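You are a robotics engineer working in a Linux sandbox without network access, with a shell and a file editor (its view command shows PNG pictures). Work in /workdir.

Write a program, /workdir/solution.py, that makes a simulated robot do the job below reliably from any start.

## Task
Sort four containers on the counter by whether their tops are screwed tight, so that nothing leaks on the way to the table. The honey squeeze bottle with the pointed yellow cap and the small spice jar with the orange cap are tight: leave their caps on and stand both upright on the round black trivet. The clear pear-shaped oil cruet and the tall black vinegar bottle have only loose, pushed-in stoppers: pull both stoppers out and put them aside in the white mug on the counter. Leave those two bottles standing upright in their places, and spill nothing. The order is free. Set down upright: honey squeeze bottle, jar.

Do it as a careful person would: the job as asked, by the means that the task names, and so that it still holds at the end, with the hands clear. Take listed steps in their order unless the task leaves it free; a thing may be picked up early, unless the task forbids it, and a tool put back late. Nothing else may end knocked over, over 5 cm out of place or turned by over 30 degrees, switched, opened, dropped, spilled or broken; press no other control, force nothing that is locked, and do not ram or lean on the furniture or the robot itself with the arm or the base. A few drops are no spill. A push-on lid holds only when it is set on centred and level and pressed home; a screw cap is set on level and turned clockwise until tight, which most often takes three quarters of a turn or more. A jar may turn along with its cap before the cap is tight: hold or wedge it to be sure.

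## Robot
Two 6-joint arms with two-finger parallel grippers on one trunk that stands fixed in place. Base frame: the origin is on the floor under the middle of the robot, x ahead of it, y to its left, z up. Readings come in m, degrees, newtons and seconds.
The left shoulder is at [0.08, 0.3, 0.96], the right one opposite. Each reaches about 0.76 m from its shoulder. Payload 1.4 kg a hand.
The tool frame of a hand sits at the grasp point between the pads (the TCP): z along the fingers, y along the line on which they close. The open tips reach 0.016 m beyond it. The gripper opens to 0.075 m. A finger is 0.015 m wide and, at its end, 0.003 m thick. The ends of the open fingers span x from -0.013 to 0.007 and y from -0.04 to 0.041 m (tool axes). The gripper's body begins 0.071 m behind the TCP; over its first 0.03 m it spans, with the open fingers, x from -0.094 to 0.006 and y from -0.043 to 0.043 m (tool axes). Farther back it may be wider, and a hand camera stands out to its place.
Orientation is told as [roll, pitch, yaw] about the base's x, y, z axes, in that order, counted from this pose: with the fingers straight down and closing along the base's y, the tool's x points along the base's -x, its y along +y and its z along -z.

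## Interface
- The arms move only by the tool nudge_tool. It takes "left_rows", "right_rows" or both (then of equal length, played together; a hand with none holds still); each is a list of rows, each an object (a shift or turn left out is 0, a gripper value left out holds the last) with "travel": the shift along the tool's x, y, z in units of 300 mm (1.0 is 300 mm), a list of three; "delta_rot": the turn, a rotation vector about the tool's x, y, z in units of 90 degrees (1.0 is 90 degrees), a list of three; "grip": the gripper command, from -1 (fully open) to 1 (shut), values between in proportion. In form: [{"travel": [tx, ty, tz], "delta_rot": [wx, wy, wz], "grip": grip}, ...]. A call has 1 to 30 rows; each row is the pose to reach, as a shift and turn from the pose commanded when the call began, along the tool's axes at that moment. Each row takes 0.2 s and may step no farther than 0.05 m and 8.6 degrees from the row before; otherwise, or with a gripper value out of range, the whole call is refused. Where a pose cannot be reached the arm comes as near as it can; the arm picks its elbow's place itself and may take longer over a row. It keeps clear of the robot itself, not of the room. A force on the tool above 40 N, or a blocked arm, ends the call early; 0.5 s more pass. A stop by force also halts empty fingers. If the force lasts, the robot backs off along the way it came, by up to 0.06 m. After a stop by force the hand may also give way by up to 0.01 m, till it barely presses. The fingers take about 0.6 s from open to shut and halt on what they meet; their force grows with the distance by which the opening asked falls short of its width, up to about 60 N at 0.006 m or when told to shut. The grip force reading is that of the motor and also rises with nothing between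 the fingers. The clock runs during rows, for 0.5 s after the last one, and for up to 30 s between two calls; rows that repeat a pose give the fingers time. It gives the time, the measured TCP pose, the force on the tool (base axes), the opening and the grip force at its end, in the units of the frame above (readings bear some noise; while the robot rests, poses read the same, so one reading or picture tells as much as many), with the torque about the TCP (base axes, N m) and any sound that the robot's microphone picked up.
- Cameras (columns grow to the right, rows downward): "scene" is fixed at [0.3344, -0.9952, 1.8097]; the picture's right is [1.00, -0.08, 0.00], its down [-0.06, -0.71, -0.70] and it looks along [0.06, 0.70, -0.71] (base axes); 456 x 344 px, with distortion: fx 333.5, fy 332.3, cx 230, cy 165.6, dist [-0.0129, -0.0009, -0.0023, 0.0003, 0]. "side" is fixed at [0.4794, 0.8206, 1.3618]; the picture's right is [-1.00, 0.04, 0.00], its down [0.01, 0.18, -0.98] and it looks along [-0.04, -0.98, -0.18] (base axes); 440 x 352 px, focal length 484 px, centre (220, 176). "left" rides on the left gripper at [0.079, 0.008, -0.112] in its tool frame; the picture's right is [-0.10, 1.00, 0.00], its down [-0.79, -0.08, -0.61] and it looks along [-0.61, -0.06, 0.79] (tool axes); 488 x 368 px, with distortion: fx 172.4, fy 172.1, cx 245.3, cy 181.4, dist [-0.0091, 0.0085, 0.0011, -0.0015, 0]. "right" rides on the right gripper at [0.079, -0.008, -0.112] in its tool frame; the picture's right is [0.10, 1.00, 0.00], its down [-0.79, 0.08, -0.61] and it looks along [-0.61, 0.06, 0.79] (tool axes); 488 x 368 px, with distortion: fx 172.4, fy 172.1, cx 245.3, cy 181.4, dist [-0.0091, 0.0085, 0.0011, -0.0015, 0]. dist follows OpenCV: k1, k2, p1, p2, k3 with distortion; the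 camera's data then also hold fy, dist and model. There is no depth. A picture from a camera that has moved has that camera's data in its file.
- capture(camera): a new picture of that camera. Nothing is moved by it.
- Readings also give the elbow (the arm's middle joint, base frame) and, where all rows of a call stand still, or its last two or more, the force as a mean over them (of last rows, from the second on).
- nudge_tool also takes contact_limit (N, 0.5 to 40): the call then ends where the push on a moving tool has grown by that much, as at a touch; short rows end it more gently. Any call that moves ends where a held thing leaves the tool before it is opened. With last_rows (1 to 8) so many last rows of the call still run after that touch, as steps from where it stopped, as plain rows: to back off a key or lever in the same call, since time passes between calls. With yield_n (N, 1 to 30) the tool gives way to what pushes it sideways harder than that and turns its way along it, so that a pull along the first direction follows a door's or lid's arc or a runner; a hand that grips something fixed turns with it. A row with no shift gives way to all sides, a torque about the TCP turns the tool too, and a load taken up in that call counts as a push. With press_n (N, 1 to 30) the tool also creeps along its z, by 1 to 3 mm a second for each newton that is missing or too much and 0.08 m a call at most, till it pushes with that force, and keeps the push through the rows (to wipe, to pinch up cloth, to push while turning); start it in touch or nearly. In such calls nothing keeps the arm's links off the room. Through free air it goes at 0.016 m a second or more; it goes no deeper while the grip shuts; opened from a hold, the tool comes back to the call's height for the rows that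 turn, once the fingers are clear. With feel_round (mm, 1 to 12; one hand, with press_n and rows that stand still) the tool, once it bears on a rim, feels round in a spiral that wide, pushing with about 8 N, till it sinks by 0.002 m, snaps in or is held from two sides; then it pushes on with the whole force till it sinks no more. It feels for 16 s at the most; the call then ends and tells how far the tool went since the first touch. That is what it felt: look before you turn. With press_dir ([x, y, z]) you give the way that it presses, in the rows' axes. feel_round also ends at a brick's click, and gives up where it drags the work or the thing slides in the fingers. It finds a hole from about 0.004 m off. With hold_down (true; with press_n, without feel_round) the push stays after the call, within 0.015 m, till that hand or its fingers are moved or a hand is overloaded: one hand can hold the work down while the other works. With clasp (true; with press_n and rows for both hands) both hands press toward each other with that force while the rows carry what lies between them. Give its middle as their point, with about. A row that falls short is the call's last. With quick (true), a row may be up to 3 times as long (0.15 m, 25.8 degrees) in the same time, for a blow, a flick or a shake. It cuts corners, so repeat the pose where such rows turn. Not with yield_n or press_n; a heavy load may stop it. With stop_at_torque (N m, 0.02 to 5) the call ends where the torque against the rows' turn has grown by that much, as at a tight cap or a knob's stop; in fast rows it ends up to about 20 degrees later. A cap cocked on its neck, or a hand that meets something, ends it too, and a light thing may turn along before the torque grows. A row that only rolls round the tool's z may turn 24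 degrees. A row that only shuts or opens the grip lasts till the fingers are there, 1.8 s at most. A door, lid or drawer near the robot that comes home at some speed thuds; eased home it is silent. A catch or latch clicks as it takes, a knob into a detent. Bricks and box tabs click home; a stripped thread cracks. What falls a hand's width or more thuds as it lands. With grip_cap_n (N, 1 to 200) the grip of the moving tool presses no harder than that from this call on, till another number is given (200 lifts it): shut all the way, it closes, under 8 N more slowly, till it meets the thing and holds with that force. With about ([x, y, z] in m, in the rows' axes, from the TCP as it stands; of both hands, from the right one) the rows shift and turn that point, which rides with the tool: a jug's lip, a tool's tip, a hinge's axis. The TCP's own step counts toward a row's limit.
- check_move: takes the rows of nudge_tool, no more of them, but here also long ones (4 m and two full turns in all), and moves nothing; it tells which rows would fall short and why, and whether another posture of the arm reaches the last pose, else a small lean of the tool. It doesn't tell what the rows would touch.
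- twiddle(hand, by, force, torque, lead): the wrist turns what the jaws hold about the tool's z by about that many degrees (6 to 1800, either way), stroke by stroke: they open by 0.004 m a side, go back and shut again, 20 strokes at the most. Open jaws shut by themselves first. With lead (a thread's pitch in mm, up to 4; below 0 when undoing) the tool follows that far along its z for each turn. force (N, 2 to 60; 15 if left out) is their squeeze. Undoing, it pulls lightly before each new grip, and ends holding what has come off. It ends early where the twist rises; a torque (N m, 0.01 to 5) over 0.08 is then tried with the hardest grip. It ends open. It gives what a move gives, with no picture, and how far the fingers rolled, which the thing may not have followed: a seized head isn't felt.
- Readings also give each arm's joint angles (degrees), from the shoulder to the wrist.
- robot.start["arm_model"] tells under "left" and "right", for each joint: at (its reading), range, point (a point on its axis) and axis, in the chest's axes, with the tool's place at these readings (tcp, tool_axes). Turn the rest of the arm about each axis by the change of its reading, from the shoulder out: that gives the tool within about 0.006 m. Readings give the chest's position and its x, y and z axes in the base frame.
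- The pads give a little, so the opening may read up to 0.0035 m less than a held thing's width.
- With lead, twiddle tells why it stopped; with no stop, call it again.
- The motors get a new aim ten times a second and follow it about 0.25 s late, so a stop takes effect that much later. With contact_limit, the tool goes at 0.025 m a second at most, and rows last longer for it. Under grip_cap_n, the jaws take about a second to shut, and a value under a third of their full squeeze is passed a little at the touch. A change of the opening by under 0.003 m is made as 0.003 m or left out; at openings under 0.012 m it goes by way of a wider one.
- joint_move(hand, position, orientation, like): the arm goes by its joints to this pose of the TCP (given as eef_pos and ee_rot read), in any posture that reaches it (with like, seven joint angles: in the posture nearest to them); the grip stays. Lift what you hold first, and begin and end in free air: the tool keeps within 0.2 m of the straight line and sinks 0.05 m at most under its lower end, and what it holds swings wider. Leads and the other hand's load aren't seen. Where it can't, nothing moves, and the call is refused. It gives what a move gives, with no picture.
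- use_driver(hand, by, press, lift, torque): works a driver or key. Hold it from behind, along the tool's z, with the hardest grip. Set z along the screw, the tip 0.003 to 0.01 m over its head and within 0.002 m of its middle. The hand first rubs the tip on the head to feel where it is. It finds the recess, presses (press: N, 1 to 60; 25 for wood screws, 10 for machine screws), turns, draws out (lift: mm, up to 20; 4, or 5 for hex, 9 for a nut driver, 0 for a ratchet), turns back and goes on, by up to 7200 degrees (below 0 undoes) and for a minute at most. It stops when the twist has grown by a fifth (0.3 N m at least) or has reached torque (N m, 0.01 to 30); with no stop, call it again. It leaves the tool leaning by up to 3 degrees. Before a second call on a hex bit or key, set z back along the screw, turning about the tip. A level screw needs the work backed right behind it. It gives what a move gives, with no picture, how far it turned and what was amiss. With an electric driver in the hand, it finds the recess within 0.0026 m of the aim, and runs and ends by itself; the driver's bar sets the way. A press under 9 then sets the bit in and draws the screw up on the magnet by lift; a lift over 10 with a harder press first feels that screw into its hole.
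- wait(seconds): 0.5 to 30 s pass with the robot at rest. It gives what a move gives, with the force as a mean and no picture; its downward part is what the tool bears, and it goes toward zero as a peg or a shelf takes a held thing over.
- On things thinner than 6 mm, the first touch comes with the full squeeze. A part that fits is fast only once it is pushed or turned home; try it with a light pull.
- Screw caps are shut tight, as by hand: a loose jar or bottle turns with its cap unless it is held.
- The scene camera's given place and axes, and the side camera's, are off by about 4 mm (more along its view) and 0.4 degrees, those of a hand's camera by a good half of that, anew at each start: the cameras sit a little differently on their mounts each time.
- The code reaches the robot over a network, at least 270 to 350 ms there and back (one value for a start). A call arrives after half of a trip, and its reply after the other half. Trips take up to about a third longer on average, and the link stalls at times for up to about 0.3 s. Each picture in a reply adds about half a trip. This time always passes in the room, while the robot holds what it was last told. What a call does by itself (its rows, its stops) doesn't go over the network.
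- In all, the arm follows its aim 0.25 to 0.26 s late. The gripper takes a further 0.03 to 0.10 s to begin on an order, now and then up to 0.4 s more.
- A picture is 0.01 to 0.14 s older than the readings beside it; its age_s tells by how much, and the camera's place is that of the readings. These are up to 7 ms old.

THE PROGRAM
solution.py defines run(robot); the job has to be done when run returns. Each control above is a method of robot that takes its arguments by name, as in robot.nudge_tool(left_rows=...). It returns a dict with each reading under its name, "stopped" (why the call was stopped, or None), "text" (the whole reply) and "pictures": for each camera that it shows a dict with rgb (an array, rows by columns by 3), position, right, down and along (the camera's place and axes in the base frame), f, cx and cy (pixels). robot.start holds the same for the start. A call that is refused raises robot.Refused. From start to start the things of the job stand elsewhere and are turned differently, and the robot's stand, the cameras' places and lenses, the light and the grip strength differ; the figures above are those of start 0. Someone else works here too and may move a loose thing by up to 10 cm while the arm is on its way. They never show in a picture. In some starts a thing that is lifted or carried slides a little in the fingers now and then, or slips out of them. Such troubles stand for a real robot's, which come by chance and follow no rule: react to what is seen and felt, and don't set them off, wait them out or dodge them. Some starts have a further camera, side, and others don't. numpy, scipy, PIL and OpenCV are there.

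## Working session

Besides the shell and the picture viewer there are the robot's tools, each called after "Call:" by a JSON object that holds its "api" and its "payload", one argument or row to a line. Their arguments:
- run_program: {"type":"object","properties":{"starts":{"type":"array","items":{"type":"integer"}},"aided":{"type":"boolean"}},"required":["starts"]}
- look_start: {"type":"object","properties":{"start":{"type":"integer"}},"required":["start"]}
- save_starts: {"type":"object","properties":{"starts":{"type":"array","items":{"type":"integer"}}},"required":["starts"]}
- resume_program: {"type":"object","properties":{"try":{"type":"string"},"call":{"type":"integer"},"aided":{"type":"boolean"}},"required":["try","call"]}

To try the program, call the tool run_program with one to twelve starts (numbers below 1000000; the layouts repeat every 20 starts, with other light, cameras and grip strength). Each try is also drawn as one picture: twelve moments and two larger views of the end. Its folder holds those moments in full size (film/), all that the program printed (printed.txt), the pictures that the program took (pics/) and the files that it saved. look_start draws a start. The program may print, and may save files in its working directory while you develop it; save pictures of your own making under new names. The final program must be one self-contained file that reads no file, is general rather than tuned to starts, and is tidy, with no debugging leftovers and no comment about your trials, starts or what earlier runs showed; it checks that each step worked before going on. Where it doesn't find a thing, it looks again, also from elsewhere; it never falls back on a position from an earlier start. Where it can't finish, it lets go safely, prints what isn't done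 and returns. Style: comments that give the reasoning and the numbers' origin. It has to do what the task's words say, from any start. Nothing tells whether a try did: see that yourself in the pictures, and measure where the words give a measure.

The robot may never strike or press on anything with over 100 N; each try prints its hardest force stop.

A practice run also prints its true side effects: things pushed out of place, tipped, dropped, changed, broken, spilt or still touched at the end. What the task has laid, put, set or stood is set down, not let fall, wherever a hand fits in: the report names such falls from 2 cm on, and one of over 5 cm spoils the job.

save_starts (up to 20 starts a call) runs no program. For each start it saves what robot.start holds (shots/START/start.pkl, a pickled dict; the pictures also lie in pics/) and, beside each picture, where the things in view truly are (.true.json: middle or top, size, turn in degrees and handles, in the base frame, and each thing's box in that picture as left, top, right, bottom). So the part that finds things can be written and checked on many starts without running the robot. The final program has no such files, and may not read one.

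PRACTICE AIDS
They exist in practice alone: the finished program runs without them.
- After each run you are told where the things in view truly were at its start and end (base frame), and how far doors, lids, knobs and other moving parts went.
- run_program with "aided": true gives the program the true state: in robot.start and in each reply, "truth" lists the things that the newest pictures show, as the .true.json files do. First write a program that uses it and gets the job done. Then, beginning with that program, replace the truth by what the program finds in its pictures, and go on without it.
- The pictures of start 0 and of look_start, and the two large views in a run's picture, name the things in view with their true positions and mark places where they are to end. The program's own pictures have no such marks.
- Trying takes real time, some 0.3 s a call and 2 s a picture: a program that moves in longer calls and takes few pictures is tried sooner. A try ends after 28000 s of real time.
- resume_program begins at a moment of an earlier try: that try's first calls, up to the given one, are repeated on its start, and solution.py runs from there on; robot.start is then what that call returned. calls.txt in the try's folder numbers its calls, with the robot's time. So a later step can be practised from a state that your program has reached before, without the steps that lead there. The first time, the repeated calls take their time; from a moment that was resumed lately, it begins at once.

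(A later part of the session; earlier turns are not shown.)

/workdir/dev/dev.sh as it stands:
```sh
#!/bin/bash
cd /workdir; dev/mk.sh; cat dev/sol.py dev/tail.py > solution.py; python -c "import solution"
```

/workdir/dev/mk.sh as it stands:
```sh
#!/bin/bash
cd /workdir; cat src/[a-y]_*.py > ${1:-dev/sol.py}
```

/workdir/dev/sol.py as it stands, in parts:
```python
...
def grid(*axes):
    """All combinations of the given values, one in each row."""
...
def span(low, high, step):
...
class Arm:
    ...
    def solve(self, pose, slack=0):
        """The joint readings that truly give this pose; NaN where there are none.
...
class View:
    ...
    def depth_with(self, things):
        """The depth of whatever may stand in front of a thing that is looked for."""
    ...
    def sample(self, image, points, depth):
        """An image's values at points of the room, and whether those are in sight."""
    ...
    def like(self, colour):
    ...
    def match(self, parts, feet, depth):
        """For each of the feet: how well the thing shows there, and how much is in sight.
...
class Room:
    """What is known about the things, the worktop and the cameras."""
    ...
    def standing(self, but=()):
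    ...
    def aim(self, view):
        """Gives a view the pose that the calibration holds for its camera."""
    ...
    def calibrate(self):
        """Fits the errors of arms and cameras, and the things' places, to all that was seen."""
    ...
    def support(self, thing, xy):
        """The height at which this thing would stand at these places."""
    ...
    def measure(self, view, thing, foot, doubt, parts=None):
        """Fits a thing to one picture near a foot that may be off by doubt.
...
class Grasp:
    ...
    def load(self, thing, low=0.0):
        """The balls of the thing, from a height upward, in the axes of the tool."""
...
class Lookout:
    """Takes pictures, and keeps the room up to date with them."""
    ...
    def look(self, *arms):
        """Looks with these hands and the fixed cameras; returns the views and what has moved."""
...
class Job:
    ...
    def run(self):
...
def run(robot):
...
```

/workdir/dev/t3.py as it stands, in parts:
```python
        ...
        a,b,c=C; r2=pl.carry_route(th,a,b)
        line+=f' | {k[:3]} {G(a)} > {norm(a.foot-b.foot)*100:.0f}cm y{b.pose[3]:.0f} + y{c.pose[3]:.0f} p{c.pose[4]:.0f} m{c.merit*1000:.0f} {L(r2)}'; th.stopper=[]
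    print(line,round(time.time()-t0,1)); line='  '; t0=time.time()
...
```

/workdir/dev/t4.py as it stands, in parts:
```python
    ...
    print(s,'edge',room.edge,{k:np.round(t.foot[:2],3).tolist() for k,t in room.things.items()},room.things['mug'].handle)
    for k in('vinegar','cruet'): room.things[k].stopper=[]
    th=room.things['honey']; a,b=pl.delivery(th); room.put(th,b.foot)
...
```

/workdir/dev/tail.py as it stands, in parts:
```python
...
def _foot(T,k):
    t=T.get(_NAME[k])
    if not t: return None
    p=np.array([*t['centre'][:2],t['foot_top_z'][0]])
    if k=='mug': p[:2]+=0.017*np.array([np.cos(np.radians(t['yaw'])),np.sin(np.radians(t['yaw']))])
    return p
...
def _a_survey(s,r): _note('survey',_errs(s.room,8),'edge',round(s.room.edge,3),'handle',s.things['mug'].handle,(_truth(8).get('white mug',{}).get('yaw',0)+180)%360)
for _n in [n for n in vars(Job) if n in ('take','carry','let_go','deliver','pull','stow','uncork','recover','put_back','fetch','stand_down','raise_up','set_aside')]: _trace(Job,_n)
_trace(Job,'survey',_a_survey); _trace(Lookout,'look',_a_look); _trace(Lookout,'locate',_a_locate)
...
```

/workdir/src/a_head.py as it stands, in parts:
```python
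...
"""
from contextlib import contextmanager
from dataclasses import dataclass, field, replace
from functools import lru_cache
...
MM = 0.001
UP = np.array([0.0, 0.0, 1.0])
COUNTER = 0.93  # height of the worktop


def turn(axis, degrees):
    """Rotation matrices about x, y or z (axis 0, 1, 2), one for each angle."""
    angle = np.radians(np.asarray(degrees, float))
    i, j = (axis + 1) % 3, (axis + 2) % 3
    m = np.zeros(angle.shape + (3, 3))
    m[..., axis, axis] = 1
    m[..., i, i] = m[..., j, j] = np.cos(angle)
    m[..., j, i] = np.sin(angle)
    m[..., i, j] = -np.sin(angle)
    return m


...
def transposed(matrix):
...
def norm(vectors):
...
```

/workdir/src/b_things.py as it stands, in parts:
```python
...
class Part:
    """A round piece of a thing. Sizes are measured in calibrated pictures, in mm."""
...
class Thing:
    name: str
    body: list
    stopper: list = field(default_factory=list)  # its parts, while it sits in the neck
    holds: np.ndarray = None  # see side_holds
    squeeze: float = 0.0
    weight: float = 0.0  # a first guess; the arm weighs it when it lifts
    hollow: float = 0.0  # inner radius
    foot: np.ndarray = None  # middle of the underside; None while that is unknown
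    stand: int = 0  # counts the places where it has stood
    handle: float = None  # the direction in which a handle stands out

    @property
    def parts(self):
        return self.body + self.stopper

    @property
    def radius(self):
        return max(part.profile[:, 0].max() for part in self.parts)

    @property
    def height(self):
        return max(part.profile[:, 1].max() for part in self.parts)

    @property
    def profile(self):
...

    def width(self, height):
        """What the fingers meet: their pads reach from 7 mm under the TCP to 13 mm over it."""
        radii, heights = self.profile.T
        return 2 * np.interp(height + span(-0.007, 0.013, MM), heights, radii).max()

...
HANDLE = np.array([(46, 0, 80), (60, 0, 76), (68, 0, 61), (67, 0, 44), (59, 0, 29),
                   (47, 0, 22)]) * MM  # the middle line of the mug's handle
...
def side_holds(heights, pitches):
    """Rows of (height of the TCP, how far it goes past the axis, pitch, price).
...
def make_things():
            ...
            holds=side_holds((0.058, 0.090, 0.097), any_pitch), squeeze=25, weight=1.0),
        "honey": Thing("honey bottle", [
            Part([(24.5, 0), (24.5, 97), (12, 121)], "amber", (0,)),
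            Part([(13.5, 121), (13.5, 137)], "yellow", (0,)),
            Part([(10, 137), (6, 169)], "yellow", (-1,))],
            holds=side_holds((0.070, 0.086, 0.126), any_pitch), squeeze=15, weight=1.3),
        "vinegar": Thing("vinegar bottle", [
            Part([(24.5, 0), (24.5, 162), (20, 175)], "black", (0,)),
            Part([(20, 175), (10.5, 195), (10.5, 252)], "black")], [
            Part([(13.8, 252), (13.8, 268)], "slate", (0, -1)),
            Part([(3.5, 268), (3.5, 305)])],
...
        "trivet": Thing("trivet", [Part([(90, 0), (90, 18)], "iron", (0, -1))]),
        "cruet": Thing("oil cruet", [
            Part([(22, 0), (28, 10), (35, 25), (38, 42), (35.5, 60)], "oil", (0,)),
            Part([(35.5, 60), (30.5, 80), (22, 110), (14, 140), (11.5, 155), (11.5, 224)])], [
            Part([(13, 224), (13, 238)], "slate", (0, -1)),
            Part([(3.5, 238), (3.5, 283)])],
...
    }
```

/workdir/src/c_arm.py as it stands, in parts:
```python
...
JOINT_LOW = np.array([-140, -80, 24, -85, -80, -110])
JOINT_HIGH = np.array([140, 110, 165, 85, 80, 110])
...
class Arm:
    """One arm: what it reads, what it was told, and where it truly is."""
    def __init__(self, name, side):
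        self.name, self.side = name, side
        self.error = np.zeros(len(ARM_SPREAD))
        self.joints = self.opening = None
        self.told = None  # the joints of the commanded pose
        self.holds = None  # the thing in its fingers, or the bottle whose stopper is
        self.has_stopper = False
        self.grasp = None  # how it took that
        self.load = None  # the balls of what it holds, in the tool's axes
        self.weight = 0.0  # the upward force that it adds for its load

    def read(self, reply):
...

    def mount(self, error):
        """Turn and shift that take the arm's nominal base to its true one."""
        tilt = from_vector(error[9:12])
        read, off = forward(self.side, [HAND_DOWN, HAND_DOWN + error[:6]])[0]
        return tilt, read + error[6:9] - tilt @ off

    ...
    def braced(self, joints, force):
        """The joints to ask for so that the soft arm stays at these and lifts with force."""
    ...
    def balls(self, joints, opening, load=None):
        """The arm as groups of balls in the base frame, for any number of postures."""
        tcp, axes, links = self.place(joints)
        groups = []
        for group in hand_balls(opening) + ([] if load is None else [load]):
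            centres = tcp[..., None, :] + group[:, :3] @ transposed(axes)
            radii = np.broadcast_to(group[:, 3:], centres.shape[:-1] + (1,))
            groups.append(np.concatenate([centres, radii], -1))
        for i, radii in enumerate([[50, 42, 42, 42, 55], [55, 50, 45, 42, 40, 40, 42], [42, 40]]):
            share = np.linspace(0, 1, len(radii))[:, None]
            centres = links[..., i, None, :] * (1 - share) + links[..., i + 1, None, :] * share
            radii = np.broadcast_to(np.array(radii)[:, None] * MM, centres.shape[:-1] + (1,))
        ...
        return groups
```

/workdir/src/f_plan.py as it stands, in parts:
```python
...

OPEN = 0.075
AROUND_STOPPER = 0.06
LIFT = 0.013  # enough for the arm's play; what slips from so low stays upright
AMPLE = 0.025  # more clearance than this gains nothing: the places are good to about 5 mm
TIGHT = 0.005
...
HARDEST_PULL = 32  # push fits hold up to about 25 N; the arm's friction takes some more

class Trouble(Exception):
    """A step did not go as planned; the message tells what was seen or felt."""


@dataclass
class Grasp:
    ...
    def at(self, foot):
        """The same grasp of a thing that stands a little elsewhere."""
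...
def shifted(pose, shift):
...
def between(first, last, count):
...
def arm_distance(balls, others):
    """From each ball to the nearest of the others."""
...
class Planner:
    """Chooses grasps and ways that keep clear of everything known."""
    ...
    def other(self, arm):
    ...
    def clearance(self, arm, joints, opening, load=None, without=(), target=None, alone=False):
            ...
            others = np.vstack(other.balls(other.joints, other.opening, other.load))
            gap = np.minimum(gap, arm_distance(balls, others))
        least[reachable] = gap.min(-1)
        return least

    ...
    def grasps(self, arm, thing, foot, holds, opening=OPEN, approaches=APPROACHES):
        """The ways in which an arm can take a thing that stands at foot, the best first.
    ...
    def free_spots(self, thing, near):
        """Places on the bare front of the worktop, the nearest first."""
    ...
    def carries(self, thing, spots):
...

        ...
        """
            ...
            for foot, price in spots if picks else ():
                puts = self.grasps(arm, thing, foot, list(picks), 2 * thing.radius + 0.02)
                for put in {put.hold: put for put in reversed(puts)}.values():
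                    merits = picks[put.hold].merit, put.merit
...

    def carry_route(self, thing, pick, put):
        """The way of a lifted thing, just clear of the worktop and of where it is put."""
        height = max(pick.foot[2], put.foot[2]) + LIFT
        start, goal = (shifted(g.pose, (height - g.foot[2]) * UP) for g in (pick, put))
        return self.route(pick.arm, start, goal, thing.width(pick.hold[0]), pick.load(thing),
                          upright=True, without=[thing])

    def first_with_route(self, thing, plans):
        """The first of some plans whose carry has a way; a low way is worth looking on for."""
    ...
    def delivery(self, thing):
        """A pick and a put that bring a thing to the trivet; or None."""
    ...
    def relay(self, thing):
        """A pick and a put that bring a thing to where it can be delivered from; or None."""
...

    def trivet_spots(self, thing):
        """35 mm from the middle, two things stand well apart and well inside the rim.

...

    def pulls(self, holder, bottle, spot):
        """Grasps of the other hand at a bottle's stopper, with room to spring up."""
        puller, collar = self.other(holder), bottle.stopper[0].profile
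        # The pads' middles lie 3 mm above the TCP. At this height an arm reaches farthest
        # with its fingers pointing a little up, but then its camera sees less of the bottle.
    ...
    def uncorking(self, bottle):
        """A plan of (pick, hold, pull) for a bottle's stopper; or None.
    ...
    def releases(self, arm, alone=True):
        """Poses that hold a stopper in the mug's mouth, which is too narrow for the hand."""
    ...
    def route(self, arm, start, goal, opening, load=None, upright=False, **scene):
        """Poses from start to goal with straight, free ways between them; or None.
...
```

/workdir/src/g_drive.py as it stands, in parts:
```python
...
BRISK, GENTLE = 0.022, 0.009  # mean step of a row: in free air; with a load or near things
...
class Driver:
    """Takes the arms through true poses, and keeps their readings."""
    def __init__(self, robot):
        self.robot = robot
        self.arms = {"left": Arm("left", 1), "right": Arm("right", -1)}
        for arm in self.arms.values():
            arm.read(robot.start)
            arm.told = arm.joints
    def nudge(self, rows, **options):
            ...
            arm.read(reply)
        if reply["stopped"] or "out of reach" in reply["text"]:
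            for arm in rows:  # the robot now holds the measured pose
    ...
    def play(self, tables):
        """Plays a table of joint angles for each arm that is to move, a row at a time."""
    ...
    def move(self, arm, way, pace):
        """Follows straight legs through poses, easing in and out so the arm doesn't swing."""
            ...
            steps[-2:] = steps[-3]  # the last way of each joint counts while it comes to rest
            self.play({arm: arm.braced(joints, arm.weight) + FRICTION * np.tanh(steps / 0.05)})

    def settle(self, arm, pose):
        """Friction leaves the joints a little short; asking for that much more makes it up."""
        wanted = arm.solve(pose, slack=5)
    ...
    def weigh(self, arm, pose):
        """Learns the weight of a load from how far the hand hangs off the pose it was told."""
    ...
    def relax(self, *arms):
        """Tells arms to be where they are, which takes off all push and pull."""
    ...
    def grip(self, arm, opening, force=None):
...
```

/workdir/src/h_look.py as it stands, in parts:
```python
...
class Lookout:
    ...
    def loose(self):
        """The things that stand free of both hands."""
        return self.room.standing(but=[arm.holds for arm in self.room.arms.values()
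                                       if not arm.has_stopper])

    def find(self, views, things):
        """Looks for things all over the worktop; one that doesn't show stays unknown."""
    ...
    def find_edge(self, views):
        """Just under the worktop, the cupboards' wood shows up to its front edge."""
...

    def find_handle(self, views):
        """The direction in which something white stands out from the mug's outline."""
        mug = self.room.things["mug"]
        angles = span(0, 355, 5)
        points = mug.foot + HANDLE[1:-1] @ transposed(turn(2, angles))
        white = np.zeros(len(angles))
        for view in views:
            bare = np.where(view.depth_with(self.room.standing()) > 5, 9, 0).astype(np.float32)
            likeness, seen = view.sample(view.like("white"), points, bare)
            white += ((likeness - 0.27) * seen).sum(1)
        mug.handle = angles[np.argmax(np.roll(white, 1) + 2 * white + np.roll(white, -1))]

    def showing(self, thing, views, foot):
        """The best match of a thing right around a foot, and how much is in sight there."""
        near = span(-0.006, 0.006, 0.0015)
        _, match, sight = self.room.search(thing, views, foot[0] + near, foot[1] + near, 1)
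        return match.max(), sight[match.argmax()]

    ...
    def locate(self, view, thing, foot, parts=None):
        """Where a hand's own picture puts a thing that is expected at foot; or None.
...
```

```bash
cd /workdir
for s in 2 9; do grep -A6 -m1 "carry vin" runs/013_start$s/trace.txt | grep -E "move" | cut -c1-150; done
cp dev/sol.py dev/sol013.py
cat > dev/rp.py <<'E'
"""Replays a logged try offline with the module that made it (or one that makes the same calls)."""
import sys,pickle,importlib; sys.path.insert(0,'dev')
import numpy as np
np.set_printoptions(precision=3,suppress=True,linewidth=190)
NAME=dict(mug='white mug',jar='turmeric jar',honey='honey bottle',vinegar='balsamic vinegar bottle',trivet='trivet',cruet='olive oil cruet')
class End(Exception): pass
class Replay:
    class Refused(Exception): pass
    def __init__(s,f): s.L=pickle.load(open(f,'rb')); s.start=s.L[0][2]; s.i=0
    def __getattr__(s,k):
        def g(**kw):
            s.i+=1
            if s.i>=len(s.L) or s.L[s.i][0]!=k: raise End(s.i)
            return s.L[s.i][2]
        return g
    def truth(s,name,n=4):
        for _,_,r in s.L[s.i:max(s.i-n,0):-1]:
            for t in r.get('truth') or []:
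                if t['name']==name and 'centre' in t: return t
E
cat > dev/t7.py <<'E'
from rp import *
import sol013 as S
for s in sys.argv[1:]:
    r=Replay(f'runs/013_start{s}/log.pkl'); job=S.Job(r); look=S.Lookout.look; keep={k:list(job.things[k].stopper) for k in('vinegar','cruet')}
    def spy(self,*arms):
        views,moved=look(self,*arms); room=self.room
        for k,t in room.things.items():
            if len(arms)==1 and arms[0].holds is t and not arms[0].has_stopper:
                T=r.truth(NAME[k]); true=np.r_[T['centre'][:2],T['foot_top_z'][0]]
                m=room.measure(views[0],t,t.foot,0.015); doubt=np.diag([.002,.002,.01])**2
                if m: f=t.foot+doubt@np.linalg.solve(doubt+m[1]+np.eye(3)*1e-6,m[0]-t.foot)
                print(s,k,'held: pred err',((t.foot-true)*1000).round(0),'seen err',m and ((f-true)*1000).round(0),m and round(m[3],2))
        if len(arms)==2:
            out=''
            for k in keep:
                t=room.things[k]; v=[]
                for w in views:
                    near=S.grid(S.span(-.004,.004,.002),S.span(-.004,.004,.002),[-.002,0,.002])
                    sc,seen=w.match(keep[k],t.foot+near,w.depth_with(room.standing(but=[t]))); v.append(round(float(sc.max()),2) if seen.mean()>.6 else None)
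                out+=f' {k} {"ON " if t.stopper else "off"} {v}'
            if r.i<175: print(s,out)
        return views,moved
    S.Lookout.look=spy
    try: job.run()
    except (End,S.Trouble) as e: print('end',e)
    S.Lookout.look=look
E
python dev/t7.py 1 2 3 > /tmp/a.txt & python dev/t7.py 5 6 9 > /tmp/b.txt; wait; cat /tmp/a.txt /tmp/b.txt
```

```text
   move[27] l 1 [0.673 0.265 1.083] [-3.  0.] miss [ 1.2  1.  -8.8  0.2  0.6] w3.00 o47.0
   move[28] l 1 [0.673 0.265 1.083] [-3.  0.] miss [ 0.6  0.2 -9.5  0.2  0.9] w3.48 o47.0
   move[29] l 1 [0.673 0.265 1.083] [-3.  0.] miss [ 0.6  1.  -8.  -0.   0.9] w3.99 o47.0
   move[30] l 1 [0.673 0.265 1.083] [-3.  0.] miss [ 1.4 -1.1 -3.9 -0.2  0.1] w4.43 o47.0
   move[31] l 1 [0.638 0.237 1.083] [-17.   0.] miss [ 1.8  0.6 -3.5  0.2  0.1] w4.43 o47.0
   move[32] l 1 [0.614 0.094 1.083] [-72.   0.] miss [-1.4  0.8  3.5  0.4 -0.1] w4.43 o47.0
   move[25] l 1 [0.632 0.225 1.083] [-7.  0.] miss [  0.4  -0.2 -10.5   0.    0.8] w3.00 o48.1
   move[26] l 1 [0.632 0.225 1.083] [-7.  0.] miss [ 0.2  0.6 -9.8 -0.2  1.3] w3.59 o48.1
   move[27] l 1 [0.632 0.225 1.083] [-7.  0.] miss [ 0.2  0.  -5.4  0.1  0.6] w4.14 o48.1
   move[28] l 1 [0.505 0.172 1.083] [-31.   0.] miss [ 0.8 -0.3 -5.  -0.1  0.7] w4.14 o48.1
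1  vinegar off [None, 0.15, 0.08, 0.21] cruet ON  [0.37, None, 0.12, 0.5]
1 cruet held: pred err [6. 2. 3.] seen err [6. 3. 4.] 0.36
1 cruet held: pred err [7. 5. 6.] seen err [7. 3. 5.] 0.47
1  vinegar off [0.25, 0.16, 0.05, 0.18] cruet off [None, None, -0.14, 0.06]
1 honey held: pred err [ 3. -2.  8.] seen err [ 2. -3.  3.] 0.34
1  vinegar off [0.24, 0.09, 0.06, 0.16] cruet off [None, None, -0.1, 0.09]
1 jar held: pred err [3. 1. 6.] seen err [3. 1. 3.] 0.47
2 vinegar held: pred err [ 6.  1. -3.] seen err [ 4.  1. -8.] 0.43
2 vinegar held: pred err [6. 1. 7.] seen err [ 7. -2. -0.] 0.29
2  vinegar off [0.16, 0.16, 0.16, 0.12] cruet ON  [None, None, 0.21, 0.38]
2 cruet held: pred err [4. 2. 3.] seen err [ 5. -0.  1.] 0.4
2 cruet held: pred err [5. 5. 7.] seen err [5. 7. 5.] 0.41
2  vinegar off [0.2, 0.15, 0.17, 0.11] cruet off [None, None, -0.04, 0.07]
2 honey held: pred err [ 1.  3. 13.] seen err [1. 2. 4.] 0.3
2 jar held: pred err [ 2. -1.  3.] seen err [ 1. -1. 10.] 0.28
end 28
5  vinegar off [0.2, None, 0.06, 0.11] cruet ON  [0.39, 0.39, 0.25, 0.1]
5 cruet held: pred err [0. 3. 0.] seen err [-0.  2. -1.] 0.34
5 cruet held: pred err [1. 4. 2.] seen err [ 1.  4. 10.] 0.3
5  vinegar off [None, None, 0.05, 0.04] cruet off [-0.0, -0.01, 0.15, 0.01]
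5 honey held: pred err [ 2. -2.  9.] seen err [ 2. -2.  4.] 0.29
5  vinegar off [None, None, 0.06, 0.12] cruet off [0.03, -0.01, 0.15, 0.02]
5 jar held: pred err [ 4. -1. -2.] seen err [ 5. -0.  5.] 0.19
6  vinegar off [0.24, 0.21, -0.1, 0.12] cruet ON  [0.5, 0.38, 0.14, 0.61]
6  vinegar off [0.25, 0.23, -0.07, 0.17] cruet off [None, -0.01, 0.01, 0.25]
6 honey held: pred err [-3. -3. -2.] seen err [-3. -5.  2.] 0.37
6  vinegar off [0.21, 0.25, -0.09, 0.15] cruet off [0.05, -0.0, 0.0, 0.25]
6 jar held: pred err [ 4. -5. 10.] seen err [ 3. -6.  5.] 0.52
9 vinegar held: pred err [-0.  1.  7.] seen err [-0.  1. -0.] 0.25
9 vinegar held: pred err [4. 6. 0.] seen err [2. 4. 2.] 0.27
9  vinegar off [0.22, 0.15, 0.38, 0.11] cruet ON  [0.42, 0.4, 0.48, 0.13]
9 cruet held: pred err [1. 0. 2.] seen err [ 1. -1.  1.] 0.5
9 cruet held: pred err [3. 5. 2.] seen err [3. 4. 5.] 0.44
9  vinegar off [0.24, 0.14, 0.4, 0.12] cruet off [0.03, -0.03, 0.01, 0.03]
end 165
```

```bash
cd /workdir; cat > dev/t7.py <<'E'
from rp import *
import sol013 as S
for s in sys.argv[1:]:
    r=Replay(f'runs/013_start{s}/log.pkl'); job=S.Job(r); look=S.Lookout.look; keep={k:list(job.things[k].stopper) for k in('vinegar','cruet')}; R={}
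    def spy(self,*arms):
        views,moved=look(self,*arms); room=self.room
        for k in keep:
            t=room.things[k]
            for w in views:
                near=S.grid(S.span(-.004,.004,.001),S.span(-.004,.004,.001),[0])
                sc,seen=w.match(keep[k][1:],t.foot+near,w.depth_with(room.standing(but=[t])))
                if seen.mean()>.6 and not any(a.holds is t for a in job.arms): R.setdefault((k,bool(t.stopper),'hand' if w.arm else w.camera),[]).append(sc.max()/seen[sc.argmax()])
        return views,moved
    S.Lookout.look=spy
    try: job.run()
    except (End,S.Trouble) as e: pass
    S.Lookout.look=look
    print(s,*[f"{k[0][:3]}{'+' if k[1] else '-'}{k[2][:2]} {min(v):.2f}/{np.median(v):.2f}/{max(v):.2f}" for k,v in sorted(R.items())])
E
python dev/t7.py 1 2 7 > /tmp/a.txt & python dev/t7.py 5 6 9 > /tmp/b.txt; wait; cat /tmp/a.txt /tmp/b.txt
```

```text
1 cru-ha 0.03/0.03/0.03 cru-sc -0.11/-0.10/-0.09 cru-si 0.13/0.17/0.20 cru+ha 0.19/0.27/0.30 cru+sc 0.11/0.18/0.19 cru+si 0.31/0.31/0.35 vin-ha -0.17/-0.01/0.17 vin-sc -0.15/-0.13/-0.12 vin-si 0.09/0.11/0.21 vin+ha 0.11/0.11/0.11 vin+sc 0.04/0.04/0.04 vin+si 0.37/0.37/0.38
2 cru-ha -0.09/0.10/0.13 cru-sc -0.07/-0.05/-0.03 cru-si 0.13/0.14/0.16 cru+ha 0.09/0.19/0.24 cru+sc 0.16/0.18/0.22 cru+si 0.17/0.24/0.25 vin-ha -0.08/-0.01/0.10 vin-sc -0.05/-0.04/-0.02 vin-si -0.06/-0.04/-0.00 vin+ha 0.24/0.24/0.24 vin+sc 0.33/0.33/0.34 vin+si 0.25/0.26/0.26
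7 cru+ha 0.19/0.27/0.36 cru+sc 0.23/0.27/0.28 cru+si 0.32/0.34/0.35 vin-ha -0.08/0.03/0.14 vin-sc -0.00/0.02/0.04 vin-si -0.06/-0.03/-0.01 vin+ha 0.12/0.12/0.12 vin+sc 0.16/0.17/0.17 vin+si 0.26/0.27/0.28
5 cru-ha -0.08/0.02/0.17 cru-sc -0.08/-0.06/-0.05 cru-si 0.10/0.13/0.14 cru+ha 0.23/0.28/0.35 cru+sc 0.16/0.29/0.29 cru+si 0.23/0.29/0.31 vin-ha -0.03/0.06/0.18 vin-sc -0.13/-0.10/0.17 vin-si -0.24/-0.16/-0.12 vin+ha 0.16/0.16/0.16 vin+sc 0.06/0.07/0.08 vin+si 0.31/0.31/0.32
6 cru-ha -0.07/-0.04/0.16 cru-sc -0.03/-0.01/0.01 cru-si 0.15/0.18/0.20 cru+ha 0.18/0.27/0.37 cru+sc 0.20/0.22/0.25 cru+si 0.30/0.31/0.35 vin-ha -0.11/-0.01/0.14 vin-sc 0.04/0.05/0.07 vin-si 0.01/0.09/0.17 vin+ha 0.24/0.24/0.24 vin+sc 0.23/0.25/0.26 vin+si 0.39/0.39/0.39
9 cru-ha -0.08/0.05/0.05 cru-sc 0.00/0.01/0.02 cru-si 0.11/0.12/0.12 cru+ha 0.17/0.24/0.37 cru+sc 0.14/0.18/0.18 cru+si 0.16/0.22/0.34 vin-ha -0.08/-0.01/0.10 vin-sc 0.20/0.26/0.29 vin-si 0.22/0.23/0.24 vin+ha 0.18/0.18/0.18 vin+sc 0.32/0.33/0.33 vin+si 0.35/0.36/0.36
```

```bash
cd /workdir; python - <<'E'
def sub(p,*pairs):
    s=open(p).read()
    for a,b in zip(pairs[::2],pairs[1::2]):
        assert s.count(a)==1,(p,a,s.count(a)); s=s.replace(a,b)
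    open(p,'w').write(s)
sub('src/b_things.py',
'''    stopper: list = field(default_factory=list)  # its parts, while it sits in the neck
''','''    stopper: "Thing" = None  # while it sits in the neck; its heights are the bottle's
''',
'''        return self.body + self.stopper
''','''        return self.body + (self.stopper.body if self.stopper else [])
''',
'''    handle: float = None  # the direction in which a handle stands out
''','''    handle: float = None  # the direction in which a handle stands out
    place: np.ndarray = None  # where a bottle belongs, while it is away from there
    turned: float = 0.0  # by how much the hands have turned it
''',
'''            Part([(20, 175), (10.5, 195), (10.5, 252)], "black")], [
            Part([(13.8, 252), (13.8, 268)], "slate", (0, -1)),
            Part([(3.5, 268), (3.5, 305)])],
            holds=side_holds((0.140,), level), squeeze=45, weight=3.0),''',
'''            Part([(20, 175), (10.5, 195), (10.5, 252)], "black")],
            Thing("vinegar bottle's stopper", [
                Part([(13.8, 252), (13.8, 268)], "slate", (0, -1)),
                Part([(3.5, 268), (3.5, 305)])]),
            holds=side_holds((0.140,), level), squeeze=45, weight=4.3),''',
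'''(11.5, 155), (11.5, 224)])], [
            Part([(13, 224), (13, 238)], "slate", (0, -1)),
            Part([(3.5, 238), (3.5, 283)])],
            holds=side_holds((0.115,), level), squeeze=45, weight=3.0),''',
'''(11.5, 155), (11.5, 224)])],
            Thing("oil cruet's stopper", [
                Part([(13, 224), (13, 238)], "slate", (0, -1)),
                Part([(3.5, 238), (3.5, 283)])]),
            holds=side_holds((0.115,), level), squeeze=45, weight=4.4),''')
sub('src/a_head.py',"dataclass, field, replace","dataclass, replace")
sub('src/c_arm.py',
'''        self.holds = None  # the thing in its fingers, or the bottle whose stopper is
        self.has_stopper = False
        self.grasp = None  # how it took that
''','''        self.holds = None  # the thing in its fingers
        self.grasp = None  # how it holds that
        self.width = None  # the opening with which it took that
''',
'''[[50, 42, 42, 42, 55], [55, 50, 45, 42, 40, 40, 42], [42, 40]]''','''[[50, 45, 45, 45, 58], [58, 54, 50, 48, 48, 48, 50], [50, 46]]''')
sub('src/f_plan.py',
'''LIFT = 0.013  # enough for the arm's play; what slips from so low stays upright
''','''# A loaded hand hangs up to 12 mm lower than it is told. It lifts just enough for that, so
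# that a thing that slips stays upright, and by a little more for the trivet's rim.
LIFT, LIFT_ON_TRIVET = 0.016, 0.023
''',
'''            gap = np.minimum(gap, arm_distance(balls, others))
''','''            gap = np.minimum(gap, arm_distance(balls, others) - 0.012)  # the robot's own margin
''',
'''        height = max(pick.foot[2], put.foot[2]) + LIFT
''','''        height = max(pick.foot[2], put.foot[2])
        height += LIFT_ON_TRIVET if height > COUNTER + 0.01 else LIFT
''',
'''                puts = self.grasps(arm, thing, foot, list(picks), 2 * thing.radius + 0.02)
''','''                puts = self.grasps(arm, thing, foot, list(picks), thing.loose_opening)
''',
'''        puller, collar = self.other(holder), bottle.stopper[0].profile
''','''        puller, collar = self.other(holder), bottle.stopper.body[0].profile
''',
'''    def trivet_spots(self, thing):''','''    def homecoming(self, bottle):
        """A pick and a put that bring a bottle back to its place, turned as it was; or None."""
        pairs = []
        for arm in self.room.arms.values():
            puts = self.grasps(arm, bottle, bottle.place, bottle.holds)
            for pick in self.grasps(arm, bottle, bottle.foot, bottle.holds):
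                for put in puts:
                    off = abs(bottle.turned + put.pose[3] - pick.pose[3])
                    if put.hold == pick.hold and off < 22:
                        pairs.append((min(pick.merit, put.merit) - 0.0005 * off, pick, put))
        pairs.sort(key=lambda pair: -pair[0])
        return self.first_with_route(bottle, [pair[1:] for pair in pairs])

    def refuge(self, thing, grasp, spots):
        """A put at the first of the spots to which a hand can bring what it holds; or None."""
        for foot in spots:
            for put in self.grasps(grasp.arm, thing, foot, [grasp.hold], thing.loose_opening)[:2]:
                if self.carry_route(thing, grasp, put) is not None:
                    return put
        return None

    def trivet_spots(self, thing):''')
sub('src/b_things.py',
'''    def width(self, height):''','''    @property
    def loose_opening(self):
        """Fingers this far apart are free of it."""
        return min(2 * self.radius + 0.02, OPEN)

    def width(self, height):''')
sub('src/f_plan.py','OPEN = 0.075\n','')
sub('src/a_head.py','COUNTER = 0.93  # height of the worktop\n','COUNTER = 0.93  # height of the worktop\nOPEN = 0.075  # the fingers\' widest opening\n')
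sub('src/g_drive.py',
'''        self.arms = {"left": Arm("left", 1), "right": Arm("right", -1)}
''','''        self.arms = {"left": Arm("left", 1), "right": Arm("right", -1)}
        self.pops = 0  # how many the microphone has picked up
''',
'''        if reply["stopped"] or''','''        self.pops += any("heard" in line and "pop" in line for line in reply["text"].splitlines())
        if reply["stopped"] or''',
'''np.tanh(steps / 0.05)})
''','''np.tanh(steps / 0.05)})
            if norm(arm.pose()[:2] - last[:2]) > 0.018:  # friction alone leaves under 8 mm
                raise Trouble(f"the {arm.name} hand is held back on its way")
''')
sub('src/h_look.py',
'''        return self.room.standing(but=[arm.holds for arm in self.room.arms.values()
                                       if not arm.has_stopper])
''','''        return self.room.standing(but=[arm.holds for arm in self.room.arms.values()])
''')
p='src/h_look.py'; s=open(p).read()
a=s.index('    def find_handle'); b=s.index('    def showing')
s=s[:a]+'''    def find_handle(self, views):
        """The direction in which a thin white bow stands out from the mug."""
        mug = self.room.things["mug"]
        angles = span(0, 355, 5)
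        bow = HANDLE[1:-1]
        outward = (bow - [0.04, 0, 0.052]) / norm(bow - [0.04, 0, 0.052])[:, None]
        white = np.zeros(len(angles))
        for view in views:
            depth = view.depth_with(self.room.standing(but=[mug]))
            (inside, _), (on, seen), (outside, _) = (
                view.sample(view.like("white"),
                            mug.foot + (bow + off * outward) @ transposed(turn(2, angles)), depth)
                for off in (-0.011, 0, 0.011))
            white += (np.maximum(on - np.maximum(inside, outside), 0) * seen).sum(1)
        mug.handle = angles[np.argmax(np.roll(white, 1) + 2 * white + np.roll(white, -1))]

'''+s[b:]
open(p,'w').write(s)
E
cat > src/i_job.py <<'E'
# --------------------------------------------------------------------------- the job

# From here a hand's camera sees the whole worktop, and the hand is short of its edge.
FOLDED = np.array([0.0, -35, 85, 80, 0, 0])
ATTEMPTS = 5  # failures of one step before it is given up


def home(arm):
    return np.array([0.29, 0.3 * arm.side, 1.18, 0, 48])


class Job:
    def __init__(self, robot):
        self.robot = robot
        self.driver = Driver(robot)
        self.arms = list(self.driver.arms.values())
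        self.room = Room(self.driver.arms)
        self.planner = Planner(self.room)
        self.lookout = Lookout(robot, self.room)
        things = self.room.things
        self.mug, self.trivet = things["mug"], things["trivet"]
        self.bottles = [things["vinegar"], things["cruet"]]
        self.tight = [things["honey"], things["jar"]]
        self.stoppers = [bottle.stopper for bottle in self.bottles]
        self.strays = []  # stoppers that have slipped out of the fingers
        self.failures = Counter()

    # ---- looking

    def survey(self):
        """Finds the things from two places of each hand, and calibrates the arms."""
        lookout, driver = self.lookout, self.driver
        first = [lookout.view(arm.name, self.robot.start["pictures"][arm.name]) for arm in self.arms]
        for arm in self.arms:
            driver.grip(arm, 0)
        driver.play({arm: between(arm.joints, FOLDED, 16) for arm in self.arms})
        views = [lookout.view(arm.name) for arm in self.arms]
        self.room.calibrate()
        for arm in self.arms:
            inward = np.array([0.31, 0.09 * arm.side, 1.15, 0, 40])
            driver.move(arm, [arm.pose(), inward], BRISK)
            views.append(lookout.view(arm.name))
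            driver.move(arm, [inward, home(arm)], BRISK)
        views += [lookout.view(camera) for camera in lookout.fixed]
        self.room.calibrate()
        lookout.find(views, self.room.things.values())
        for view in first:
            self.room.aim(view)
        lookout.find_edge(first + views)
        lookout.find_handle(views)

    def look_out(self, arm):
        """The hand's view of a room in which nothing has moved."""
        views, moved = self.lookout.look(arm)
        if moved:
            raise Trouble(f"the {moved[0].name} stands elsewhere now")
        return views[0]

    # ---- one hand

    def way_to(self, arm, goal):
        start = arm.pose(np.clip(arm.joints, JOINT_LOW + 1, JOINT_HIGH - 1))
        return self.planner.route(arm, start, goal, arm.opening, arm.load)

    def travel(self, arm, goal):
        way = self.way_to(arm, goal)
        if way is None:
            raise Trouble(f"the {arm.name} hand has no free way")
        self.driver.move(arm, way, BRISK)

    def reach(self, thing, grasp, opening, parts=None):
        """Brings the open fingers around a thing; returns the grasp as it came out."""
        arm, planned = grasp.arm, grasp
        self.driver.grip(arm, opening)
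        self.travel(arm, grasp.before)
        for near in (False, True):
            foot = self.lookout.locate(self.look_out(arm), thing, thing.foot, parts)
            if foot is None and not near:
                raise Trouble(f"the {arm.name} hand doesn't see the {thing.name} before it")
            grasp = grasp if foot is None else planned.at(foot)
            if norm(grasp.foot - planned.foot) > 0.016:
                raise Trouble(f"the {thing.name} isn't where it was expected")
            if not near:
                self.driver.move(arm, [arm.pose(), grasp.before, grasp.pose], GENTLE)
            self.driver.settle(arm, grasp.pose)
        return grasp

    def close(self, thing, grasp, width, force):
        arm = grasp.arm
        self.driver.grip(arm, 0, force)
        if not -0.007 < arm.opening - width < 0.005:  # the pads give by up to 3.5 mm
            found = arm.opening
            self.driver.grip(arm, max(found, width) + 0.02)
            raise Trouble(f"the fingers close to {found / MM:.0f} mm on the {thing.name}, "
                          f"not to {width / MM:.0f} mm")
        arm.holds, arm.grasp, arm.width = thing, grasp, arm.opening

    def take(self, thing, pick):
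        """Grips a standing thing; returns the grasp as it came out."""
        pick = self.reach(thing, pick, OPEN)
        self.close(thing, pick, thing.width(pick.hold[0]), thing.squeeze)
        pick.arm.load = pick.load(thing)
        return pick

    def track(self, arm):
        """Notes that a held thing is where the hand is now."""
        thing, grasp, pose = arm.holds, arm.grasp, arm.pose()
        foot = pose[:3] + turn(2, pose[3] - grasp.pose[3]) @ (grasp.foot - grasp.pose[:3])
        self.room.put(thing, foot)
        thing.turned += pose[3] - grasp.pose[3]
        arm.grasp = replace(grasp, foot=foot, pose=np.r_[pose[:4], grasp.pose[4]])
        arm.grasp = arm.grasp.at(np.r_[foot[:2], self.room.support(thing, foot[:2])])

    def carry(self, arm, put):
        """Lifts the thing in a hand and stands it down elsewhere, still gripped."""
        thing, pick, driver = arm.holds, arm.grasp, self.driver
        higher = (pick.pose[2] - pick.foot[2]) - (put.pose[2] - put.foot[2])  # after a slide
        put = replace(put, pose=shifted(put.pose, higher * UP))
        way = self.planner.carry_route(thing, pick, put)
        if way is None:
            raise Trouble(f"there is no free way for the {thing.name}")
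        if thing in self.bottles and thing.place is None:
            thing.place, thing.turned = pick.foot, 0.0
        arm.weight = arm.weight or thing.weight
        driver.move(arm, [arm.pose(), way[0]], GENTLE)
        for leg in zip(way, way[1:]):
            arm.check_hold()
            driver.weigh(arm, leg[0])
            driver.move(arm, leg, GENTLE)
        arm.check_hold()
        self.track(arm)
        self.look_out(arm)
        driver.move(arm, [way[-1], put.pose], GENTLE)
        self.stand_down(arm)
        if abs(arm.pose()[2] - put.pose[2]) > 0.012:
            raise Trouble(f"the {thing.name} doesn't stand at the height that was expected")

    def stand_down(self, arm):
        """Takes the hand's lift off a held thing, till that keeps the hand up by standing."""
        pose = np.r_[arm.pose()[:4], arm.grasp.pose[4]]
        arm.weight = -1.0
        for _ in range(4 if arm.opening > 0.005 else 0):
            self.driver.move(arm, [pose, pose], GENTLE)
            if arm.pose()[2] > pose[2] - 0.005:
                break
            pose[2] = arm.pose()[2]
        self.driver.relax(arm)
        self.track(arm)
        arm.grasp.pose[2] = arm.pose()[2]
        self.room.put(arm.holds, arm.grasp.foot)

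    def let_go(self, arm, before=None):
        """Opens, and leaves by the pose from which a hand would come to the thing."""
        thing = arm.holds
        self.driver.grip(arm, thing.loose_opening)
        arm.holds = arm.load = None
        if before is not None:
            self.driver.move(arm, [arm.pose(), before], GENTLE)
        self.lookout.look(arm)
        self.travel(arm, home(arm))

    # ---- steps

    def transfer(self, thing, plan):
        if not plan:
            raise Trouble(f"no hand can bring the {thing.name} to where it is to go")
        pick, put = plan
        self.take(thing, pick)
        self.carry(pick.arm, put)
        self.let_go(pick.arm, put.before)

    def deliver(self, thing):
        """Stands a thing on the trivet, or else where a hand can bring it there from."""
        self.transfer(thing, self.planner.delivery(thing) or self.planner.relay(thing))

    def put_back(self, bottle):
        self.transfer(bottle, self.planner.homecoming(bottle))

    def uncork(self, bottle):
        plan = self.planner.uncorking(bottle)
        if not plan:
            raise Trouble(f"the hands can't both reach the {bottle.name}")
        pick, hold, pull = plan
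        holder, puller, in_place = pick.arm, pull.arm, pick is hold
        pick = self.take(bottle, pick)
        if not in_place:
            self.carry(holder, hold)
        self.pull(bottle, holder, pull)
        release = self.way_to_mug(puller)
        if release:  # if the holder is in the way, the stopper waits for the next step
            self.release(puller, *release)
        if not in_place:
            self.carry(holder, pick)
        self.let_go(holder, pick.before)

    def pull(self, bottle, holder, grasp):
        """Pulls the stopper out of a bottle that the other hand holds."""
        puller, driver, stopper = grasp.arm, self.driver, bottle.stopper
        grasp = self.reach(bottle, grasp, AROUND_STOPPER, bottle.parts[1:])
        self.close(stopper, grasp, 2 * stopper.radius, 60)
        stances, pops = {arm: arm.joints for arm in self.arms}, driver.pops
        try:
            # The arms are springs, so they are told the poses that give these forces. In
            # small steps, the pulling hand jumps no higher than it must.
            for force in span(6, HARDEST_PULL, 2):
                driver.play({holder: [holder.braced(stances[holder], 1 - force)] * 3,
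                             puller: [puller.braced(stances[puller], force)] * 3})
                if puller.pose()[2] > grasp.pose[2] + 0.04:
                    break
        finally:
            driver.relax(holder, puller)
            risen = puller.pose()[2] > grasp.pose[2] + 0.04
            if driver.pops > pops or (risen and puller.has_hold() and holder.has_hold()):
                puller.load = grasp.load(bottle, stopper.body[0].profile[0, 1])
                bottle.stopper = None
                holder.load = holder.grasp.load(bottle)
            else:
                puller.holds = None
        if bottle.stopper:
            driver.grip(puller, AROUND_STOPPER)
            raise Trouble(f"the {stopper.name} doesn't come out")
        puller.check_hold()

    def way_to_mug(self, arm):
        """A way to a pose above the mug, and the pose below that for letting go; or None."""
        for pose in self.planner.releases(arm, alone=False)[:4]:
            way = self.way_to(arm, shifted(pose, 0.04 * UP))
            if way is not None:
                return way, pose
        return None

    def stow(self, stopper):
        arm = next(arm for arm in self.arms if arm.holds is stopper)
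        release = self.way_to_mug(arm)
        if not release:
            raise Trouble(f"the {arm.name} hand has no free way to the mug")
        self.release(arm, *release)

    def release(self, arm, way, pose):
        """Lets the stopper down into the mug's mouth, and opens there."""
        driver, planned = self.driver, self.mug.foot
        driver.move(arm, way, BRISK)
        arm.check_hold()
        foot = self.lookout.locate(self.look_out(arm), self.mug, self.mug.foot)
        if foot is None:
            raise Trouble(f"the {arm.name} hand doesn't see the mug under it")
        pose = shifted(pose, foot - planned)
        driver.move(arm, [arm.pose(), pose], GENTLE)
        driver.settle(arm, pose)
        arm.check_hold()
        driver.grip(arm, 0.036)
        arm.holds = arm.load = None
        driver.move(arm, [pose, way[-1]], GENTLE)
        self.travel(arm, home(arm))

    def fetch(self, stopper):
        raise Trouble(f"the {stopper.name} isn't in sight")

    # ---- after a trouble

    def free_hand(self, arm):
        """Stands down what a hand holds, unless that is a stopper, and takes the hand home."""
        thing = arm.holds
        if thing in self.stoppers:
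            if arm.has_hold():
                return
            self.strays.append(thing)
            arm.holds = arm.load = None
        elif thing:
            self.track(arm)
            off_rim = abs(norm(thing.foot[:2] - self.trivet.foot[:2]) - self.trivet.radius)
            if arm.has_hold() and off_rim < thing.radius + 0.008:
                spots = self.planner.trivet_spots(thing) if thing in self.tight else []
                spots = [spot for spot, _ in sorted(spots, key=lambda spot: spot[1])[:4]]
                spots += list(self.planner.free_spots(thing, thing.foot)[:12])
                put = self.planner.refuge(thing, arm.grasp, spots)
                if put:
                    self.carry(arm, put)
            self.stand_down(arm)
            return self.let_go(arm)
        if norm(arm.pose()[:3] - home(arm)[:3]) > 0.02:
            self.travel(arm, home(arm))

    def recover(self):
        """One hand may have to wait for the other, so each gets more than one turn."""
        for arm in sorted(self.arms, key=lambda arm: arm.holds is not None) * 3:
            try:
                self.free_hand(arm)
            except Trouble as trouble:
                print(f"While freeing the {arm.name} hand: {trouble}.")

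    # ---- the whole

    def open_steps(self):
        """What is left to do, in order: rows of a step, its thing, and what is amiss."""
        steps = [(self.stow, arm.holds, "is not in the mug")
                 for arm in self.arms if arm.holds in self.stoppers]
        for bottle in self.bottles:
            if bottle.stopper:
                steps.append((self.uncork, bottle, "still has its stopper"))
            if bottle.place is not None and bottle.foot is not None:
                if norm(bottle.foot - bottle.place) < 0.025 and abs(bottle.turned) < 23:
                    bottle.place = None
                elif not bottle.stopper or self.failures[self.uncork, bottle] >= ATTEMPTS:
                    steps.append((self.put_back, bottle, "is not in its place"))
        steps += [(self.fetch, stopper, "is not in the mug") for stopper in self.strays]
        for thing in self.tight:
            if norm(thing.foot[:2] - self.trivet.foot[:2]) > self.trivet.radius - thing.radius:
                steps.append((self.deliver, thing, "is not on the trivet"))
        return steps

    def run(self):
        self.survey()
        for _ in range(30):
            # A step that has failed waits till the others, which may clear its way, are tried.
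            steps = sorted(self.open_steps(), key=lambda step: self.failures[step[:2]])
            if not steps or self.failures[steps[0][:2]] >= ATTEMPTS:
                break
            step, thing, _ = steps[0]
            try:
                step(thing)
            except Trouble as trouble:
                print(f"Trouble with the {thing.name}: {trouble}.")
                self.failures[step, thing] += 1
                self.recover()
            self.lookout.look(*self.arms)
        amiss = [f"the {thing.name} {what}" for _, thing, what in self.open_steps()]
        print("Not done: " + "; ".join(amiss) + "." if amiss else "Done.")


def run(robot):
    Job(robot).run()
E
python - <<'E'
def sub(p,*pairs):
    s=open(p).read()
    for a,b in zip(pairs[::2],pairs[1::2]):
        assert s.count(a)==1,(p,a,s.count(a)); s=s.replace(a,b)
    open(p,'w').write(s)
sub('src/a_head.py','from contextlib','from collections import Counter\nfrom contextlib')
sub('src/f_plan.py','''class Trouble(Exception):
    """A step did not go as planned; the message tells what was seen or felt."""


''','')
sub('src/a_head.py','''def turn(axis''','''class Trouble(Exception):
    """A step did not go as planned; the message tells what was seen or felt."""


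def turn(axis''')
sub('src/c_arm.py','''    def mount(self, error):''','''    def has_hold(self):
        return self.opening > self.width - 0.005

    def check_hold(self):
        if not self.has_hold():
            raise Trouble(f"the {self.holds.name} has slipped in the fingers")

    def mount(self, error):''')
sub('dev/tail.py',"'stow','uncork','recover',","'stow','release','free_hand','uncork','recover',")
E
sed -i 's/th.stopper=\[\]/th.stopper=None/; s/\.stopper=\[\]/.stopper=None/' dev/t3.py dev/t4.py; cat > dev/ed.py <<'E'
def sub(p,*pairs):
    s=open(p).read()
    for a,b in zip(pairs[::2],pairs[1::2]):
        assert s.count(a)==1,(p,a,s.count(a)); s=s.replace(a,b)
    open(p,'w').write(s)
def cut(p,a,b,new):
    s=open(p).read(); i=s.index(a); j=s.index(b,i); open(p,'w').write(s[:i]+new+s[j:])
E
dev/dev.sh; python dev/t5.py; (python dev/t3.py 0 1 2 3 4 5 6 7 8 9 > /tmp/a.txt &  python dev/t3.py 10 11 12 13 14 15 16 17 18 19 > /tmp/b.txt; wait); cat /tmp/a.txt /tmp/b.txt | grep -E "NO|m-|Error"
```

```text
3 0.3550000000000001 0.355 70.0 69.0 []
11 0.5080000000000002 0.505 60.0 41.0 []
13 0.4600000000000002 0.45500000000000007 165.0 155.0 []
17 0.5080000000000002 0.505 165.0 161.0 []
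2 0.4570000000000002 0.45500000000000007 45.0 41.0 []
5 0.3550000000000001 0.355 200.0 204.0 []
   | honey l h126/6 y22 p5 m12 > m17 2/0 | jar l h97/6 y43 p5 m-2 > m14 3/0 1.7
   | honey r h126/6 y28 p0 m16 > m17 2/0 | relay r h97/-7 y43 p5 m-8 2/0 | jar r h58/6 y30 p22 m17 > m20 3/0 3.1
   | relay r h126/6 y-12 p0 m3 7/85 | honey r h126/6 y20 p15 m15 > m17 2/0 | relay l h97/-7 y-14 p5 m-6 2/0 | jar r h90/6 y-4 p10 m17 > m16 5/0 9.6
   | honey r h70/6 y35 p22 m24 > m21 2/0 | jar NO 1.4
```

```bash
cd /workdir; cp dev/sol.py dev/sol014.py; rm -f runs/012*/log.pkl
```

```text
(no output)
```

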